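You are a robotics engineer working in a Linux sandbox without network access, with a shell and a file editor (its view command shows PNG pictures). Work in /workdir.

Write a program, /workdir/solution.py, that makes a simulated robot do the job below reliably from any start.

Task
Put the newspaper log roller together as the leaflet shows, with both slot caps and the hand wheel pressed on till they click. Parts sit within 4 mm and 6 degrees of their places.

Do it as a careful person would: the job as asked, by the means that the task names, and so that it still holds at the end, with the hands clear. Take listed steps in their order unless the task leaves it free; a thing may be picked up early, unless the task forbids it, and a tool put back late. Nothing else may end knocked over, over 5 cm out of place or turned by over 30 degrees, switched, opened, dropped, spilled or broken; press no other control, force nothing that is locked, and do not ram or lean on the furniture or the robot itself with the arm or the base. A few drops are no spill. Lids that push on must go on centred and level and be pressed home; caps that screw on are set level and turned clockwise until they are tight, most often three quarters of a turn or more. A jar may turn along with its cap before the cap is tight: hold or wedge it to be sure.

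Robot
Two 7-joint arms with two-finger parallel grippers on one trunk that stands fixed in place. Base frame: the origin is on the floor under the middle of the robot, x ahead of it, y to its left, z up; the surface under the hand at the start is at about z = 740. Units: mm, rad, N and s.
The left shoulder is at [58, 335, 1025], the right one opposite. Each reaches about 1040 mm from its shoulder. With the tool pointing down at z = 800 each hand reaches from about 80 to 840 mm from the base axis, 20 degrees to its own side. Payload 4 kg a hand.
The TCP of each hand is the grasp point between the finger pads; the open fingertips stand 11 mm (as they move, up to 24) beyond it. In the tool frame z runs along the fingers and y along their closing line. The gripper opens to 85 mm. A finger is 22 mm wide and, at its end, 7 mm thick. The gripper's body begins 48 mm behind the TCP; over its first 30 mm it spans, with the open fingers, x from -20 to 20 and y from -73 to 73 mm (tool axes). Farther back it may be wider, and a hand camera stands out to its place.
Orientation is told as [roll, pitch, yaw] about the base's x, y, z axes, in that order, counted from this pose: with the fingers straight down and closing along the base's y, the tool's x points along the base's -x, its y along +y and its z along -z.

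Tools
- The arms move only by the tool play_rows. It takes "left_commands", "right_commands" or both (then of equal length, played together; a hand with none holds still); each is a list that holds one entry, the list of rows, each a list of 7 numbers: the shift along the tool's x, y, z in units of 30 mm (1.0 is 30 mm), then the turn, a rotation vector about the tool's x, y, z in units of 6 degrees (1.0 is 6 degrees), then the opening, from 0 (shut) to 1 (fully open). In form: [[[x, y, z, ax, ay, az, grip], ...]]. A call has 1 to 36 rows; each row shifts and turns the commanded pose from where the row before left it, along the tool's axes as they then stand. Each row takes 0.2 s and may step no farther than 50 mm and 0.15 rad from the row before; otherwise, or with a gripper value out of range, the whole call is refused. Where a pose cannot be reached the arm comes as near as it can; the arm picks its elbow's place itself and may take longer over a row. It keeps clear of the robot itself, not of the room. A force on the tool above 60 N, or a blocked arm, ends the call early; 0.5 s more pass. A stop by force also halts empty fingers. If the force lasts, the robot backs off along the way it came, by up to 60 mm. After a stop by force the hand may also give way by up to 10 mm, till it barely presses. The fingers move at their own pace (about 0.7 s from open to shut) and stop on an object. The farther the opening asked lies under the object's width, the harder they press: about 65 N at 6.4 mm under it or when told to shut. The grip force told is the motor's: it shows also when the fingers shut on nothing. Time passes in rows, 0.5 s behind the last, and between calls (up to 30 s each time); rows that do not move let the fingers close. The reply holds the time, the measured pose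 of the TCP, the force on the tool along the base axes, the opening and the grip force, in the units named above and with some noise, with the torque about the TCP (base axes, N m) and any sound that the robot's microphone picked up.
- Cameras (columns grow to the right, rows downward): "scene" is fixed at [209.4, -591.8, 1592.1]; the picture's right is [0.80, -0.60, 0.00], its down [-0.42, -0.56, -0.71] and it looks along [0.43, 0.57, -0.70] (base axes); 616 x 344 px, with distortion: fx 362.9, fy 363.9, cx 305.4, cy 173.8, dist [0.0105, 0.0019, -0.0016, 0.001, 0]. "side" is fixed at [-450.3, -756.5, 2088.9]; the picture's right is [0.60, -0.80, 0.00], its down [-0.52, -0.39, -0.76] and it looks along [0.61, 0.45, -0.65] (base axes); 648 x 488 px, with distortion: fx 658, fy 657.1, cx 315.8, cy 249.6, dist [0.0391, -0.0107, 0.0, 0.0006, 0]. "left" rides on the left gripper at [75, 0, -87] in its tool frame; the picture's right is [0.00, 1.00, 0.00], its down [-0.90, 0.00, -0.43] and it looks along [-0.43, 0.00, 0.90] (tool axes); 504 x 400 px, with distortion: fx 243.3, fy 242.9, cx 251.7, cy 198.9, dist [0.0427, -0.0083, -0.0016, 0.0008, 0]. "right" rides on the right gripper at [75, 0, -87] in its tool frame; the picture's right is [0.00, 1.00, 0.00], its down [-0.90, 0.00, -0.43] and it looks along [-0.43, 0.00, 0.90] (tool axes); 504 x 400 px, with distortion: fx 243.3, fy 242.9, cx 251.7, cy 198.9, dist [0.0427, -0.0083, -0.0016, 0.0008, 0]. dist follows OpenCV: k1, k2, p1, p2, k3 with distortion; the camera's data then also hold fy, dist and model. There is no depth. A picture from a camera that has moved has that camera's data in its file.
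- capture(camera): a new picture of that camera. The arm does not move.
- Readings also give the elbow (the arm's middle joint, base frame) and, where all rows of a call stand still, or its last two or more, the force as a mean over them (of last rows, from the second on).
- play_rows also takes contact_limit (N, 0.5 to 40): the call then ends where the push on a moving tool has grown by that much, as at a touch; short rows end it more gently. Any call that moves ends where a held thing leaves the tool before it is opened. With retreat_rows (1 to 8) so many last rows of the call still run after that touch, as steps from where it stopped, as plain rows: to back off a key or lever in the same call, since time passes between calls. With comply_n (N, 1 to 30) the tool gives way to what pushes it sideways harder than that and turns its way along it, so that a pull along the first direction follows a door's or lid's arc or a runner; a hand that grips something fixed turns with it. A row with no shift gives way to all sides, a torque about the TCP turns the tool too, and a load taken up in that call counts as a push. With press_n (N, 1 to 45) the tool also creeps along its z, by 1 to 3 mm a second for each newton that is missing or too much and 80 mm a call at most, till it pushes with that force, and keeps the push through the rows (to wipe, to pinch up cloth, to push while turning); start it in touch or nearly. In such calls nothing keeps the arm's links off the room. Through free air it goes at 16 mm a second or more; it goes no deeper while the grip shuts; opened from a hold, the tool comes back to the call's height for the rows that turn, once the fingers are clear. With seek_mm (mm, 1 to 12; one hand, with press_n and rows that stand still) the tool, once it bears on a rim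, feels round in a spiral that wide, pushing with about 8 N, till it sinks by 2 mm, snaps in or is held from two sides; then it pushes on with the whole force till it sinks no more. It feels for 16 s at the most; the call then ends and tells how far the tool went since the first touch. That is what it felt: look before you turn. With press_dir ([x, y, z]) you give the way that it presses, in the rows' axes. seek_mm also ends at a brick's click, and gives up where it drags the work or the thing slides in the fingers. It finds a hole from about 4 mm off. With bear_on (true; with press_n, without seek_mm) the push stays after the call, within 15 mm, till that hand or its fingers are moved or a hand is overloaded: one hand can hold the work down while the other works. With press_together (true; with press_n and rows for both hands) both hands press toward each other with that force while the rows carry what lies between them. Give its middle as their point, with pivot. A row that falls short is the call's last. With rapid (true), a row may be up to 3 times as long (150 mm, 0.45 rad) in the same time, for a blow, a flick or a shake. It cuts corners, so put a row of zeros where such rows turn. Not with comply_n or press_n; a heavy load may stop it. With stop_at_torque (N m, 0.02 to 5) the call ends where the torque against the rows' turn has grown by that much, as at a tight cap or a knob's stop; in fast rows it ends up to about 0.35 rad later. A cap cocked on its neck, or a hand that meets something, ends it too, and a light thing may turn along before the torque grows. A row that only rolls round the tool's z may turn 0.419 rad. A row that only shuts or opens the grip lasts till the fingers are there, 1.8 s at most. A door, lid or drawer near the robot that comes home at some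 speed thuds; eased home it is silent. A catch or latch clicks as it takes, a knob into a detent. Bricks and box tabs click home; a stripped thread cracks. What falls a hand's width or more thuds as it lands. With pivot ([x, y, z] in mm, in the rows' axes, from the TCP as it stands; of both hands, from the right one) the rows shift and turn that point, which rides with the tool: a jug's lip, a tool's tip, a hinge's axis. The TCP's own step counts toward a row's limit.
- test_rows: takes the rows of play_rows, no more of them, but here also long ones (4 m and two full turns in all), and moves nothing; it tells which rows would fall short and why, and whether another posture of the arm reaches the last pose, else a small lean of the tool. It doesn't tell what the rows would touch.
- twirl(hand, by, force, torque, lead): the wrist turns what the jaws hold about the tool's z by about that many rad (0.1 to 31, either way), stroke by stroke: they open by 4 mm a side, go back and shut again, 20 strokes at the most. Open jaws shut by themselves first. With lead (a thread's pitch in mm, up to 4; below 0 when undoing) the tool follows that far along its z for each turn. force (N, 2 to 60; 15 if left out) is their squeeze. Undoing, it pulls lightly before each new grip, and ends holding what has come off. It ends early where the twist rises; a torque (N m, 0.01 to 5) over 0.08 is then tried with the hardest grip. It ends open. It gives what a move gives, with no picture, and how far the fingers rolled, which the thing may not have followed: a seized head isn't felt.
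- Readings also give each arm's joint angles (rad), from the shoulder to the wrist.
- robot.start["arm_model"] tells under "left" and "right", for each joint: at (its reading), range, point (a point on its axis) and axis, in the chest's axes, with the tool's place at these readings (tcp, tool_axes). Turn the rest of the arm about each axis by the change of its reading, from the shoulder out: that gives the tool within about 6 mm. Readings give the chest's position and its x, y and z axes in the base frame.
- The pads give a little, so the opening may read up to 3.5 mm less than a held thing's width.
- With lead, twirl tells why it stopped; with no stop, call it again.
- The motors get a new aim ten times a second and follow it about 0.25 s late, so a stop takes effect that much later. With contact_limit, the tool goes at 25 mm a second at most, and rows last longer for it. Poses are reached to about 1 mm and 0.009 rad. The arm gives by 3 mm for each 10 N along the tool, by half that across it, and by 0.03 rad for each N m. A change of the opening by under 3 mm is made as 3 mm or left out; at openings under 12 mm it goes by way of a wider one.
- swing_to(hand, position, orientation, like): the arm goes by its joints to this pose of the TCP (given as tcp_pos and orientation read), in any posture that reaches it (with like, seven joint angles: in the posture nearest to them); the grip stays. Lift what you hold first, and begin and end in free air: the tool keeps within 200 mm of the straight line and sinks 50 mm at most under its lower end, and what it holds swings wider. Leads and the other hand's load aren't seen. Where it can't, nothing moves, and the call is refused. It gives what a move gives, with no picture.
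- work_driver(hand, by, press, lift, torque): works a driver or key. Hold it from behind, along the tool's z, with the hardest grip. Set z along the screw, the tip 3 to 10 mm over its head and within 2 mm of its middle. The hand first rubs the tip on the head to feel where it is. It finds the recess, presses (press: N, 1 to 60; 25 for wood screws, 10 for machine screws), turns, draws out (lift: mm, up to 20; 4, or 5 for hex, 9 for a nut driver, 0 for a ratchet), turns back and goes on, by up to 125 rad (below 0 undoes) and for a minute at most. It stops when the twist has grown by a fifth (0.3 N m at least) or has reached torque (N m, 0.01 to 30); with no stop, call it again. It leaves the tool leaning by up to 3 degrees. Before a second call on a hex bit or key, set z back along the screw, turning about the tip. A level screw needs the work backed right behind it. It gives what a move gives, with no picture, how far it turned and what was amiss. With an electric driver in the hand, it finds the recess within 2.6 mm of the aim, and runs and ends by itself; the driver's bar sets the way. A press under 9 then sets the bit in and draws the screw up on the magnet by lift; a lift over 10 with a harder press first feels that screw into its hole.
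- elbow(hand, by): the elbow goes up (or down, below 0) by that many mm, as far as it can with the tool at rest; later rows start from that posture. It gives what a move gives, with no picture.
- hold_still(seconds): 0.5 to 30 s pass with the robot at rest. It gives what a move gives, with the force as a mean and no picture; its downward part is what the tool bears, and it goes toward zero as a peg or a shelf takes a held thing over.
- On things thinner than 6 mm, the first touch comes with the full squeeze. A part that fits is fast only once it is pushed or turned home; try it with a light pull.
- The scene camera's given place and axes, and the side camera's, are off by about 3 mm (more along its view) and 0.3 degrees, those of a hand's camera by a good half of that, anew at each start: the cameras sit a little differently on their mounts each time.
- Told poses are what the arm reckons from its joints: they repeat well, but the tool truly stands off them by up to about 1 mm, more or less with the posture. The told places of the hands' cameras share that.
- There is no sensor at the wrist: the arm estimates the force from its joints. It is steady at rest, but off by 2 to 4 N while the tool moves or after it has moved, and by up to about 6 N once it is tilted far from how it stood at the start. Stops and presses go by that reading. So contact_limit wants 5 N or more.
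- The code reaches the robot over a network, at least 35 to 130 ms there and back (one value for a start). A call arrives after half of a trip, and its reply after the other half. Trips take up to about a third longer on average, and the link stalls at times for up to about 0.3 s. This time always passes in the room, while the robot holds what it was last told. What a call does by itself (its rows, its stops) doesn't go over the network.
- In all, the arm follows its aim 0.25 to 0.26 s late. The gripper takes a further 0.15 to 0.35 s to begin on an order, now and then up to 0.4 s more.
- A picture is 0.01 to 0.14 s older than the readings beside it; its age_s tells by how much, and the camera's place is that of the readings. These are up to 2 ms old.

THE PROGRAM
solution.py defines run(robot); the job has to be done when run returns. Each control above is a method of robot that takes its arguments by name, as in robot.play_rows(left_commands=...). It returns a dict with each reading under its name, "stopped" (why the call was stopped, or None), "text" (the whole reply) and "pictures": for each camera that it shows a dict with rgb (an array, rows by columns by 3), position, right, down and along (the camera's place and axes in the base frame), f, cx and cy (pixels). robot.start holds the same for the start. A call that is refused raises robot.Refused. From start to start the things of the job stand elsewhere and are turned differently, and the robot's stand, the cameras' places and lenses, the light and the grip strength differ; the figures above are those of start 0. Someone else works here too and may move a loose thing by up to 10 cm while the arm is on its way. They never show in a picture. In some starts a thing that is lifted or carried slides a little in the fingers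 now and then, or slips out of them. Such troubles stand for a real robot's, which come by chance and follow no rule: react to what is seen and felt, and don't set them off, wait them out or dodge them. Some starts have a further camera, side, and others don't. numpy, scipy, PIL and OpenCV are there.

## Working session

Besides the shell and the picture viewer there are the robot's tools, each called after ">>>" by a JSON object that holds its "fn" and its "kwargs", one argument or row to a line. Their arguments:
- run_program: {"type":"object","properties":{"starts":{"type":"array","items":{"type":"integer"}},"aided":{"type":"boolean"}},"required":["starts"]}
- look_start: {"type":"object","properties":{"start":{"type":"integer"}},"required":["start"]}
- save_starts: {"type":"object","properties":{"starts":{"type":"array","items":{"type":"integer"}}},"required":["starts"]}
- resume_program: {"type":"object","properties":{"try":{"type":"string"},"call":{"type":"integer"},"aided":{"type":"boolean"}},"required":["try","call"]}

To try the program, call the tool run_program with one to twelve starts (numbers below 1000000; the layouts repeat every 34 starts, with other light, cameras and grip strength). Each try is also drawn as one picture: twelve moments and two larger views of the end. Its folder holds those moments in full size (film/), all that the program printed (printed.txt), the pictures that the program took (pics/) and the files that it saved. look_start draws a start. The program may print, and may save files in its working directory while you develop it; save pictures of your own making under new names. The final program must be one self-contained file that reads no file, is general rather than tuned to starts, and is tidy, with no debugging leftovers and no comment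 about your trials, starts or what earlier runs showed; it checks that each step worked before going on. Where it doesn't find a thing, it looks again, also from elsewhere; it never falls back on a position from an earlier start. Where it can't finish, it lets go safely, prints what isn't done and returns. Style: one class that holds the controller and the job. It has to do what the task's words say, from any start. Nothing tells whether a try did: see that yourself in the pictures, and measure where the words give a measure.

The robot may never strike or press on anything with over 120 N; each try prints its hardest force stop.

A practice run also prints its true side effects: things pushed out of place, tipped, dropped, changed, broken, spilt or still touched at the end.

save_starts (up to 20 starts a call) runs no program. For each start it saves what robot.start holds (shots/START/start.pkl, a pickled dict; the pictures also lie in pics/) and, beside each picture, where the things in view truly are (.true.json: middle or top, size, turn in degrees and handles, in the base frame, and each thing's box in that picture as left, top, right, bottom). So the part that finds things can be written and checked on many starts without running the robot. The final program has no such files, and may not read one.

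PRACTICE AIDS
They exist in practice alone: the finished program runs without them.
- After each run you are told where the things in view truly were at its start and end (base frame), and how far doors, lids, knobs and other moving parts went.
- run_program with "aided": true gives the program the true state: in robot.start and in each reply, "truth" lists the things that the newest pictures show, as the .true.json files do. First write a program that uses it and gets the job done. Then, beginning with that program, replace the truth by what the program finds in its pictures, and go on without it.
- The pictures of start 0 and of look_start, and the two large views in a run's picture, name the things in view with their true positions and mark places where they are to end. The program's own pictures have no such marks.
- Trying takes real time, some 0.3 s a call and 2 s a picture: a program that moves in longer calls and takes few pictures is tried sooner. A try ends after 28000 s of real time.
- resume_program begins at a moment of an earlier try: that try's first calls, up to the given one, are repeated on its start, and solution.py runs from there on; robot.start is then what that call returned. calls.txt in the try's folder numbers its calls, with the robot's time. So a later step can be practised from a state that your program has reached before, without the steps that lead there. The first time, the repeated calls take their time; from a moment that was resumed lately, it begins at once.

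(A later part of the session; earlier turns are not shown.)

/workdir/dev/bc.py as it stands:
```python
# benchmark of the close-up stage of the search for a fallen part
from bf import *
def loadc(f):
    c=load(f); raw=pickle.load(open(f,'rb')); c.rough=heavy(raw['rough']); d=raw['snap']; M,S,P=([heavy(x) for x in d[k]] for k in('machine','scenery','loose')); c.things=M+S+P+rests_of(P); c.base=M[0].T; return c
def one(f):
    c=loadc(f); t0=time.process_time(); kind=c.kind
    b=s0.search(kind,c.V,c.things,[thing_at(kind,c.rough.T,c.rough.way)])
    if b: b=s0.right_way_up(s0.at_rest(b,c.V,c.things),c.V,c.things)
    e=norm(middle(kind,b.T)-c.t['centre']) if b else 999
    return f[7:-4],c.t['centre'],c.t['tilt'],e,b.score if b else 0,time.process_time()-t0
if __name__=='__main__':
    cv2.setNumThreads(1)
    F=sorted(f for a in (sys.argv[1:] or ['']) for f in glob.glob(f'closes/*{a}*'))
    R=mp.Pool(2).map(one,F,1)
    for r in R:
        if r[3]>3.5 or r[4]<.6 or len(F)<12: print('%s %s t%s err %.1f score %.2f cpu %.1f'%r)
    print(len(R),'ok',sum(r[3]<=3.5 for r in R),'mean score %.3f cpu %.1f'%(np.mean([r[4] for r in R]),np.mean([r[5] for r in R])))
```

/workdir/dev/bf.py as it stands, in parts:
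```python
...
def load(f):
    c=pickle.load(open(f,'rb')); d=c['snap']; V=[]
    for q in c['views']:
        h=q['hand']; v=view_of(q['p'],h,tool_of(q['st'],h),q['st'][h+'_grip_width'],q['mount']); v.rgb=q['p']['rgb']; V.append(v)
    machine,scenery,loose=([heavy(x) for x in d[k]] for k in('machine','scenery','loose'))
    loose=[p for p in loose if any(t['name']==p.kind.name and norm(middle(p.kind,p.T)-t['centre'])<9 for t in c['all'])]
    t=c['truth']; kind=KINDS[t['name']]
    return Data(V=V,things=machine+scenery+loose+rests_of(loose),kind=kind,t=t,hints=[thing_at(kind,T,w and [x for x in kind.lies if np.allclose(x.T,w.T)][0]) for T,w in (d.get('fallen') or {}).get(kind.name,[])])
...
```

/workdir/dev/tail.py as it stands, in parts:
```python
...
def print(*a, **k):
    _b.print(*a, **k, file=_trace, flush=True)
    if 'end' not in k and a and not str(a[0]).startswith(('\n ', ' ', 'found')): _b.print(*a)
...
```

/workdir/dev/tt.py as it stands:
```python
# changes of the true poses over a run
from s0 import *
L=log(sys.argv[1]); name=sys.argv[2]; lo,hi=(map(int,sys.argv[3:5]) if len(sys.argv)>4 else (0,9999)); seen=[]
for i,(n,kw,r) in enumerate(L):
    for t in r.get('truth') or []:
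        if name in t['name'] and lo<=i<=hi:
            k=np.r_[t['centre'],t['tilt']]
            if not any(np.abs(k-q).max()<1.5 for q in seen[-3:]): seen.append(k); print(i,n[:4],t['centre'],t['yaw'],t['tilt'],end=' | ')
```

```bash
cd /workdir; export OMP_NUM_THREADS=1 OPENBLAS_NUM_THREADS=1; cat dev/ev.py; python3 dev/ev.py 04 05 2>&1 | cut -c1-200 | tail -130
```

```text
# end state of aided runs: error of each part from its place
import sys,glob,pickle,numpy as np,re; sys.path.insert(0,'dev'); from logs import tape
PL=[('water trough',(0,0,32)),('side cheek',(0,-112,78)),('side cheek',(0,112,78)),('winding spindle',(0,-14,80)),('pressure roller',(0,0,107)),('slot cap',(0,-112,136)),('slot cap',(0,112,136)),('feed board',(-60,0,69)),('hand wheel',(0,-151,80))]
for r in sorted((r for a in sys.argv[1:] for r in glob.glob(f'runs/{a}*')),key=lambda r:(r[:8],int(r.split('start')[1]))):
    try: L=tape(r+'/log.pkl'); S=tape(r+'/snap.pkl')
    except Exception as e: print(r,e); continue
    p=S[-1]['machine'][0]['T'][:3,3]; b=np.array([round((p[0]-640)/50)*50+640,round(p[1]/50)*50,740.])
    tr=[t for s in S[-4:] for t in L[s['call']][2].get('truth') or []]
    out=[]; worst=0
    for n,pl in PL:
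        c=[t for t in tr if t['name']==n]
        if not c: out.append(n[-5:]+' ?'); continue
        t=min(c,key=lambda t:np.linalg.norm(t['centre']-b-pl)); e=t['centre']-b-pl; worst=max(worst,np.linalg.norm(e))
        if np.linalg.norm(e)>1.1 or t['tilt']>2 and n not in('winding spindle','pressure roller','hand wheel'): out.append(f"{n.split()[1]} {e.astype(int).tolist()}"+(f" t{t['tilt']}" if t['tilt']>1 else ''))
    T=open(r+'/trace.txt').read(); t=[x[2]['t'] for x in L if 't' in x[2]][-1]
    print(r[5:],f't={t:.0f} worst={worst:.1f}',*out,'| seeks',T.count('sought'),'pushes',T.count('pushed'),'troubles',T.count('TROUBLE'),'STOPPED' if 'Stopped' in T else '')
042_start173 t=485 worst=1.4 roller [0, -1, -1] t90 | seeks 1 pushes 2 troubles 0 
042_start174 t=482 worst=1.7 roller [-1, -1, -1] t90 | seeks 0 pushes 1 troubles 0 
042_start175 t=502 worst=1.0 | seeks 3 pushes 3 troubles 0 
042_start176 t=548 worst=1.0 | seeks 1 pushes 1 troubles 1 
042_start177 t=495 worst=2.0 trough [1, 1, 0] spindle [0, 2, 0] t90 roller [0, -1, -1] t90 wheel [0, 2, 0] t90 | seeks 3 pushes 3 troubles 0 
042_start178 t=522 worst=1.4 trough [-1, 1, 0] roller [-1, 0, -1] t90 wheel [-1, 1, 0] t90 | seeks 3 pushes 3 troubles 0 
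043_start172 t=640 worst=1.4 roller [0, -1, -1] t90 | seeks 0 pushes 0 troubles 2 
043_start179 t=690 worst=1.0 | seeks 1 pushes 1 troubles 1 
043_start180 t=914 worst=1.4 roller [-1, 0, -1] t90 | seeks 1 pushes 3 troubles 4 
043_start181 t=834 worst=1.4 trough [1, -1, 0] roller [0, -1, -1] t90 | seeks 0 pushes 3 troubles 3 
043_start182 t=584 worst=1.4 trough [1, -1, 0] roller [0, -1, -1] t90 | seeks 1 pushes 2 troubles 1 
043_start183 t=492 worst=2.2 spindle [0, 2, 0] t90 roller [0, -1, -1] t90 wheel [1, 2, 0] t90 | seeks 0 pushes 1 troubles 0 
043_start184 t=500 worst=1.0 | seeks 2 pushes 4 troubles 0 
043_start185 t=662 worst=1.0 | seeks 1 pushes 1 troubles 2 
043_start206 t=747 worst=1.0 | seeks 2 pushes 2 troubles 2 
043_start240 t=582 worst=1.4 roller [0, -1, -1] t90 | seeks 2 pushes 2 troubles 1 
044_start186 t=490 worst=1.4 roller [0, -1, -1] t90 | seeks 1 pushes 1 troubles 0 
044_start187 t=491 worst=1.7 roller [-1, 1, -1] t90 wheel [-1, 1, 0] t90 | seeks 1 pushes 2 troubles 0 
044_start188 t=490 worst=1.0 | seeks 0 pushes 1 troubles 0 
044_start189 t=486 worst=1.7 spindle [-1, 1, 0] t90 roller [-1, 1, -1] t90 wheel [-1, 1, 0] t90 | seeks 0 pushes 0 troubles 0 
044_start190 t=745 worst=1.0 | seeks 1 pushes 3 troubles 2 
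044_start191 t=605 worst=1.0 | seeks 1 pushes 1 troubles 1 
044_start192 t=504 worst=1.0 | seeks 0 pushes 1 troubles 0 
044_start193 t=809 worst=1.0 | seeks 0 pushes 0 troubles 3 
044_start194 t=1074 worst=2.2 trough [1, 1, 0] spindle [0, 2, 0] t90 cap [0, 2, 0] wheel [1, 2, 0] t90 | seeks 9 pushes 15 troubles 3 
044_start195 t=484 worst=1.4 spindle [-1, 1, 0] t90 roller [-1, 0, -1] t90 wheel [-1, 1, 0] t90 | seeks 0 pushes 1 troubles 0 
045_start196 t=581 worst=1.4 roller [0, 1, -1] t90 | seeks 1 pushes 1 troubles 1 
045_start197 t=566 worst=1.4 trough [1, -1, 0] roller [0, -1, -1] t90 | seeks 0 pushes 3 troubles 1 
045_start198 t=511 worst=1.4 roller [0, -1, -1] t90 wheel [-1, 1, 0] t90 | seeks 0 pushes 1 troubles 0 
045_start199 t=521 worst=1.4 roller [0, -1, -1] t90 | seeks 1 pushes 2 troubles 0 
045_start200 t=604 worst=1.4 spindle [-1, 1, 0] t90 wheel [-1, 1, 0] t90 | seeks 1 pushes 2 troubles 1 
045_start201 t=476 worst=1.0 | seeks 0 pushes 0 troubles 0 
045_start202 t=584 worst=1.4 roller [0, -1, -1] t90 | seeks 0 pushes 1 troubles 1 
045_start203 t=487 worst=1.4 roller [0, -1, -1] t90 wheel [1, 1, 0] t90 | seeks 0 pushes 0 troubles 0 
045_start204 t=488 worst=1.4 roller [-1, 0, -1] t90 | seeks 1 pushes 3 troubles 0 
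045_start205 t=514 worst=1.0 | seeks 1 pushes 1 troubles 0 
046_start172 t=813 worst=1.7 roller [-1, -1, -1] t90 | seeks 0 pushes 3 troubles 3 
046_start194 t=487 worst=1.4 roller [-1, 0, -1] t90 | seeks 1 pushes 1 troubles 0 
046_start196 t=507 worst=1.4 trough [1, 1, 0] roller [0, -1, -1] t90 | seeks 2 pushes 2 troubles 0 
046_start200 t=595 worst=1.4 roller [0, -1, -1] t90 | seeks 0 pushes 0 troubles 1 
046_start207 t=511 worst=1.4 trough [1, 1, 0] | seeks 0 pushes 1 troubles 0 
046_start208 t=540 worst=1.0 | seeks 0 pushes 0 troubles 1 
046_start209 t=470 worst=1.4 trough [-1, 1, 0] wheel [-1, 1, 0] t90 | seeks 0 pushes 0 troubles 0 
046_start210 t=855 worst=1.0 | seeks 1 pushes 2 troubles 2 
046_start211 t=445 worst=1.0 | seeks 0 pushes 0 troubles 0 
046_start212 t=485 worst=1.7 trough [1, -1, 0] roller [-1, 1, -1] t90 wheel [-1, 1, 0] t90 | seeks 0 pushes 0 troubles 0 
runs/047_start1010 [Errno 2] No such file or directory: 'runs/047_start1010/log.pkl'
runs/047_start1011 [Errno 2] No such file or directory: 'runs/047_start1011/log.pkl'
runs/047_start1012 [Errno 2] No such file or directory: 'runs/047_start1012/log.pkl'
runs/047_start1013 [Errno 2] No such file or directory: 'runs/047_start1013/log.pkl'
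runs/047_start1014 [Errno 2] No such file or directory: 'runs/047_start1014/log.pkl'
runs/047_start1015 [Errno 2] No such file or directory: 'runs/047_start1015/log.pkl'
runs/047_start1016 [Errno 2] No such file or directory: 'runs/047_start1016/log.pkl'
runs/047_start1017 [Errno 2] No such file or directory: 'runs/047_start1017/log.pkl'
runs/047_start1018 [Errno 2] No such file or directory: 'runs/047_start1018/log.pkl'
runs/047_start1019 [Errno 2] No such file or directory: 'runs/047_start1019/log.pkl'
048_start1019 t=1147 worst=4.4 trough [3, 1, 3] t6 roller [0, -1, -1] t90 | seeks 0 pushes 0 troubles 0 
049_start207 t=591 worst=1.0 | seeks 0 pushes 1 troubles 0 
049_start209 t=503 worst=1.7 roller [-1, -1, -1] t90 | seeks 0 pushes 1 troubles 0 
049_start211 t=569 worst=1.0 | seeks 2 pushes 4 troubles 1 
049_start212 t=511 worst=1.4 roller [-1, 0, -1] t90 | seeks 0 pushes 1 troubles 0 
049_start213 t=793 worst=1.0 | seeks 0 pushes 1 troubles 3 
049_start214 t=529 worst=1.4 spindle [1, 1, 0] t90 wheel [1, 1, 0] t90 | seeks 1 pushes 1 troubles 0 
050_start215 t=568 worst=1.4 roller [-1, 0, -1] t90 | seeks 0 pushes 1 troubles 1 
050_start216 t=838 worst=1.0 | seeks 0 pushes 0 troubles 3 
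050_start217 t=666 worst=0.0 rough ? cheek ? cheek ? indle ? oller ? t cap ? t cap ? board ? wheel ? | seeks 0 pushes 1 troubles 1 
050_start218 t=542 worst=1.0 | seeks 2 pushes 2 troubles 0 
050_start219 t=760 worst=0.0 rough ? cheek ? cheek ? indle ? oller ? t cap ? t cap ? board ? wheel ? | seeks 0 pushes 0 troubles 2 
050_start220 t=749 worst=1.4 roller [0, -1, -1] t90 board [0, 1, 0] t180 | seeks 0 pushes 1 troubles 2 
050_start221 t=715 worst=1.4 roller [0, 1, -1] t90 wheel [1, 1, 0] t90 | seeks 1 pushes 2 troubles 1 
050_start222 t=786 worst=1.0 | seeks 0 pushes 1 troubles 6 
050_start223 t=761 worst=1.7 roller [-1, -1, -1] t90 | seeks 1 pushes 2 troubles 2 
050_start224 t=755 worst=1.0 | seeks 0 pushes 1 troubles 3 
051_start225 t=696 worst=1.0 | seeks 2 pushes 2 troubles 1 
051_start226 t=808 worst=1.7 trough [1, -1, 0] roller [1, -1, -1] t90 | seeks 1 pushes 1 troubles 3 
051_start227 t=1182 worst=1.4 trough [-1, 1, 0] | seeks 0 pushes 1 troubles 9 
051_start228 t=648 worst=1.0 | seeks 0 pushes 1 troubles 1 
051_start229 t=842 worst=1.4 roller [0, 1, -1] t90 wheel [1, 1, 0] t90 | seeks 1 pushes 1 troubles 3 
051_start230 t=676 worst=1.0 | seeks 0 pushes 1 troubles 1 
051_start231 t=637 worst=1.4 spindle [-1, 1, 0] t90 roller [0, -1, -1] t90 wheel [-1, 1, 0] t90 | seeks 0 pushes 2 troubles 1 
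051_start232 t=774 worst=1.4 roller [0, -1, -1] t90 | seeks 1 pushes 3 troubles 2 
052_start155 t=1012 worst=2.2 spindle [1, 2, 0] t90 roller [0, -1, -1] t90 wheel [1, 2, 0] t90 | seeks 0 pushes 1 troubles 3 
053_start233 t=698 worst=1.4 trough [1, 1, 0] | seeks 2 pushes 3 troubles 2 
053_start234 t=601 worst=2.0 spindle [0, 2, 0] t90 roller [0, -1, -1] t90 wheel [0, 2, 0] t90 | seeks 0 pushes 1 troubles 1 
053_start235 t=506 worst=1.4 roller [-1, 0, -1] t90 | seeks 0 pushes 0 troubles 0 
053_start236 t=548 worst=1.4 roller [0, -1, -1] t90 | seeks 0 pushes 0 troubles 1 
053_start237 t=831 worst=2.0 roller [0, 1, -1] t90 cap [0, 2, 0] | seeks 0 pushes 1 troubles 3 
053_start238 t=533 worst=1.7 roller [-1, 1, -1] t90 wheel [-1, 1, 0] t90 | seeks 0 pushes 2 troubles 1 
053_start239 t=824 worst=2.0 trough [1, 1, 0] spindle [0, 2, 0] t90 wheel [0, 2, 0] t90 | seeks 0 pushes 1 troubles 2 
053_start241 t=665 worst=1.4 trough [1, -1, 0] roller [0, -1, -1] t90 | seeks 0 pushes 0 troubles 2 
053_start242 t=490 worst=1.4 trough [1, 1, 0] | seeks 0 pushes 1 troubles 0 
053_start243 t=580 worst=1.4 roller [-1, 0, -1] t90 | seeks 0 pushes 0 troubles 1 
054_start244 t=474 worst=1.0 | seeks 0 pushes 1 troubles 0 
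054_start245 t=480 worst=1.4 spindle [-1, 1, 0] t90 roller [-1, 0, -1] t90 wheel [-1, 1, 0] t90 | seeks 0 pushes 0 troubles 0 
054_start246 t=507 worst=1.7 roller [1, -1, -1] t90 wheel [1, 1, 0] t90 | seeks 2 pushes 2 troubles 0 
054_start247 t=593 worst=1.0 | seeks 1 pushes 2 troubles 1 
054_start248 t=527 worst=2.2 spindle [0, 2, 0] t90 roller [0, 1, -1] t90 wheel [1, 2, 0] t90 | seeks 1 pushes 3 troubles 0 
054_start249 t=482 worst=1.0 | seeks 1 pushes 2 troubles 0 
054_start250 t=562 worst=1.4 spindle [-1, 1, 0] t90 roller [0, 1, -1] t90 | seeks 0 pushes 0 troubles 1 
054_start251 t=609 worst=1.4 spindle [-1, 1, 0] t90 wheel [-1, 1, 0] t90 | seeks 0 pushes 1 troubles 1 
054_start252 t=705 worst=1.7 roller [-1, 1, -1] t90 wheel [-1, 1, 0] t90 | seeks 2 pushes 2 troubles 2 
054_start253 t=566 worst=1.7 roller [-1, -1, -1] t90 | seeks 0 pushes 0 troubles 1 
055_start254 t=1068 worst=1.4 roller [0, -1, -1] t90 | seeks 1 pushes 1 troubles 4 
055_start255 t=1072 worst=2.2 trough [-1, 1, 0] spindle [0, 2, 0] t90 roller [0, 1, -1] t90 wheel [-1, 2, 0] t90 | seeks 1 pushes 1 troubles 5 
055_start256 t=1157 worst=1.4 roller [0, -1, -1] t90 | seeks 2 pushes 3 troubles 6 
055_start257 t=1963 worst=2.0 spindle [0, 2, 0] t90 roller [0, 1, -1] t90 wheel [0, 2, 0] t90 | seeks 9 pushes 9 troubles 10 
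055_start258 t=1344 worst=1.4 roller [0, -1, -1] t90 | seeks 0 pushes 1 troubles 7 
055_start259 t=731 worst=1.7 roller [-1, -1, -1] t90 | seeks 0 pushes 0 troubles 2 
055_start260 t=913 worst=1.0 | seeks 0 pushes 1 troubles 4 
055_start261 t=1398 worst=1.4 roller [-1, 0, -1] t90 | seeks 2 pushes 2 troubles 6 
055_start262 t=890 worst=1.4 roller [0, -1, -1] t90 | seeks 1 pushes 1 troubles 4 
055_start263 t=1178 worst=1.4 trough [0, 0, 0] t180 wheel [1, 1, 0] t90 | seeks 0 pushes 0 troubles 5 
056_start264 t=1414 worst=1.0 | seeks 2 pushes 2 troubles 7 
056_start265 t=1116 worst=1.7 roller [-1, -1, -1] t90 wheel [-1, 1, 0] t90 | seeks 0 pushes 0 troubles 5 
056_start266 t=828 worst=1.4 roller [0, -1, -1] t90 | seeks 0 pushes 1 troubles 3 
056_start267 t=1388 worst=1.0 | seeks 0 pushes 1 troubles 8 
056_start268 t=1097 worst=1.4 trough [1, 1, 0] | seeks 1 pushes 2 troubles 6 
056_start269 t=880 worst=1.4 roller [-1, 0, -1] t90 | seeks 0 pushes 1 troubles 3 
056_start270 t=1152 worst=1.7 spindle [-1, 1, 0] t90 roller [-1, -1, -1] t90 wheel [-1, 1, 0] t90 | seeks 0 pushes 0 troubles 6 
056_start271 t=1019 worst=1.4 roller [0, -1, -1] t90 | seeks 1 pushes 2 troubles 5 
runs/057_start1020 [Errno 2] No such file or directory: 'runs/057_start1020/log.pkl'
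runs/057_start1021 [Errno 2] No such file or directory: 'runs/057_start1021/log.pkl'
runs/057_start1022 [Errno 2] No such file or directory: 'runs/057_start1022/log.pkl'
runs/057_start1023 [Errno 2] No such file or directory: 'runs/057_start1023/log.pkl'
runs/057_start1024 [Errno 2] No such file or directory: 'runs/057_start1024/log.pkl'
runs/057_start1025 [Errno 2] No such file or directory: 'runs/057_start1025/log.pkl'
runs/057_start1026 [Errno 2] No such file or directory: 'runs/057_start1026/log.pkl'
runs/057_start1027 [Errno 2] No such file or directory: 'runs/057_start1027/log.pkl'
runs/057_start1028 [Errno 2] No such file or directory: 'runs/057_start1028/log.pkl'
runs/057_start1029 [Errno 2] No such file or directory: 'runs/057_start1029/log.pkl'
```

View /workdir/runs/057_start1027/film.png

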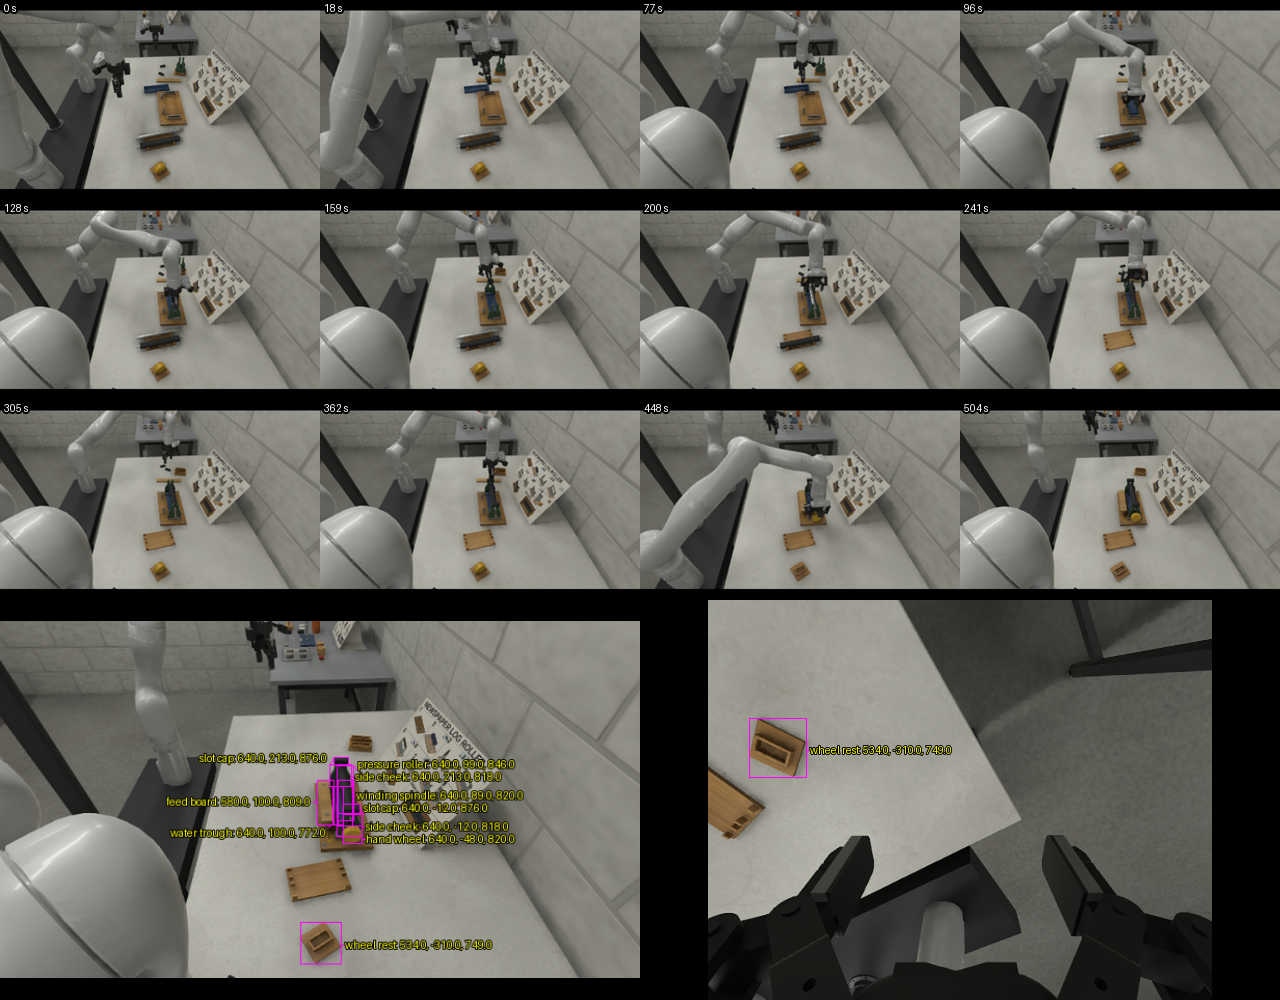

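```bash
cd /workdir; export OMP_NUM_THREADS=1 OPENBLAS_NUM_THREADS=1; sed -n 1,14p runs/055_start263/trace.txt | cut -c1-220; grep trough runs/055_start263/trace.txt | tail -1 | cut -c1-100; python3 dev/tt.py runs/055_start263 trough; echo; python3 dev/mkc.py 05; ls closes | grep trough; cat > /tmp/t4.py <<'EOF'
from bc import *
ims=[]
for f in sorted(glob.glob('closes/*trough*')):
    raw=pickle.load(open(f,'rb')); t=raw['truth']; print(f,t['centre'],t['tilt'])
EOF
cp /tmp/t4.py dev/t_.py; python3 dev/t_.py
```

```text
found [('rough', [447.0, -89.0, 754.0], 0, 0.91), ('cheek', [792.0, 344.0, 808.0], 0, 0.85), ('cheek', [767.0, 298.0, 808.0], 0, 0.87), ('wheel', [666.0, -504.0, 772.0], 0, 0.83), ('oller', [559.0, -354.0, 764.0], 0, 0.7

  45 water trough left 2.5 55 81 [ 0.  2. 15.] [ 0.   -0.21 -0.98] skew 0 
   seen 0.96 0.96 [0.8 0.1]   seen 0.96 0.97 [0.2 0. ] DROPPED water trough 12 17 [640. -98. 824.]
the water trough has left the fingers; looking again
 TROUBLE 93.2 None None 69.2 36
found [('cheek', [792.0, 345.0, 808.0], 0, 0.95), ('cheek', [767.0, 299.0, 808.0], 0, 0.93), ('wheel', [666.0, -505.0, 772.0], 0, 0.9), ('oller', [559.0, -353.0, 764.0], 0, 0.83), ('indle', [563.0, -298.0, 759.0], 0, 0.7

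  183 water trough right 2.5 55 81 [  0. -12.  15.] [ 0. -0. -1.] skew 0 
   seen 0.87 0.87 [0.3 0.3]   seen 0.75 0.58 [0.1 0.1]
   load [-0.2  0.2 -1.3] [-0.  -0.  -0.3] 0.7 drift [-0.5 -0.5 -0.7]
   load [ 0.1 -0.5  2. ] [ 0.1 -0.  -0.2] 0.79 drift [-0.3 -0.4 -0.5]
   load [-0.2  0.1 -1.4] [-0.   0.  -0.1] 0.73 drift [-0.5 -0.4 -0.7]
   load [-0.2 -0.3  2.1] [ 0.1  0.  -0.2] 0.77 drift [-0.4 -0.6 -0.7]
   trough [ 0.2  1.1 -0. ] [ 0.   0.  -0.6] 1.0
0 star [447.0, -88.0, 754.0] 129.0 0 | 33 play [447.0, -89.0, 779.0] 129.0 0 | 34 play [449.0, -94.0, 790.0] 109.0 1 | 35 play [446.0, -114.0, 754.0] 80.0 180 | 81 play [446.0, -114.0, 779.0] 80.0 179 | 82 play [640.0, -100.0, 810.0] 90.0 180 | 84 play [639.0, -99.0, 781.0] 90.0 179 | 86 play [640.0, -100.0, 785.0] 90.0 180 | 91 play [640.0, -100.0, 772.0] 90.0 180 | 
023_start28_63_trough.pkl
025_start19_63_trough.pkl
025_start21_117_trough.pkl
025_start21_64_trough.pkl
025_start22_63_trough.pkl
025_start3_111_trough.pkl
025_start3_65_trough.pkl
026_start49_62_trough.pkl
027_start39_62_trough.pkl
027_start40_64_trough.pkl
027_start42_65_trough.pkl
027_start45_64_trough.pkl
028_start54_62_trough.pkl
035_start145_64_trough.pkl
036_start158_89_trough.pkl
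043_start181_63_trough.pkl
043_start185_61_trough.pkl
044_start190_109_trough.pkl
044_start190_64_trough.pkl
044_start194_62_trough.pkl
049_start213_64_trough.pkl
050_start216_61_trough.pkl
053_start241_66_trough.pkl
053_start243_63_trough.pkl
054_start250_62_trough.pkl
055_start257_64_trough.pkl
055_start263_66_trough.pkl
056_start265_71_trough.pkl
056_start266_70_trough.pkl
056_start267_102_trough.pkl
056_start270_112_trough.pkl
056_start270_62_trough.pkl
056_start271_69_trough.pkl
closes/023_start28_63_trough.pkl [543.0, -98.0, 754.0] 0
closes/025_start19_63_trough.pkl [591.0, 181.0, 754.0] 0
closes/025_start21_117_trough.pkl [641.0, -4.0, 778.0] 0
closes/025_start21_64_trough.pkl [644.0, -4.0, 778.0] 0
closes/025_start22_63_trough.pkl [664.0, 192.0, 754.0] 0
closes/025_start3_111_trough.pkl [457.0, 52.0, 754.0] 0
closes/025_start3_65_trough.pkl [457.0, 67.0, 754.0] 0
closes/026_start49_62_trough.pkl [861.0, 394.0, 754.0] 0
closes/027_start39_62_trough.pkl [803.0, 101.0, 754.0] 0
closes/027_start40_64_trough.pkl [679.0, 198.0, 754.0] 0
closes/027_start42_65_trough.pkl [453.0, 252.0, 754.0] 0
closes/027_start45_64_trough.pkl [597.0, 260.0, 754.0] 0
closes/028_start54_62_trough.pkl [421.0, 115.0, 754.0] 0
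closes/035_start145_64_trough.pkl [627.0, -100.0, 776.0] 8
closes/036_start158_89_trough.pkl [638.0, 9.0, 778.0] 0
closes/043_start181_63_trough.pkl [604.0, 231.0, 754.0] 0
closes/043_start185_61_trough.pkl [860.0, 395.0, 754.0] 0
closes/044_start190_109_trough.pkl [625.0, 58.0, 778.0] 0
closes/044_start190_64_trough.pkl [449.0, 52.0, 754.0] 0
closes/044_start194_62_trough.pkl [650.0, 2.0, 777.0] 8
closes/049_start213_64_trough.pkl [473.0, -97.0, 754.0] 0
closes/050_start216_61_trough.pkl [760.0, 105.0, 754.0] 0
closes/053_start241_66_trough.pkl [450.0, 60.0, 754.0] 0
closes/053_start243_63_trough.pkl [827.0, 112.0, 754.0] 0
closes/054_start250_62_trough.pkl [766.0, 102.0, 754.0] 0
closes/055_start257_64_trough.pkl [687.0, 33.0, 786.0] 5
closes/055_start263_66_trough.pkl [446.0, -114.0, 754.0] 180
closes/056_start265_71_trough.pkl [687.0, 101.0, 775.0] 6
closes/056_start266_70_trough.pkl [690.0, -100.0, 772.0] 0
closes/056_start267_102_trough.pkl [640.0, 1.0, 772.0] 0
closes/056_start270_112_trough.pkl [639.0, 0.0, 772.0] 0
closes/056_start270_62_trough.pkl [638.0, 1.0, 775.0] 6
closes/056_start271_69_trough.pkl [640.0, 0.0, 772.0] 0
```

```bash
cd /workdir && md5sum solution.py /tmp/final_3.py && wc -l src/*.py
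```

```text
19db2cae4e8d3154bf4de949e2086bfc  solution.py
19db2cae4e8d3154bf4de949e2086bfc  /tmp/final_3.py
  149 src/a_geo.py
  199 src/b_parts.py
  626 src/c_vision.py
  268 src/d_reach.py
  601 src/e_job.py
 1843 total
```

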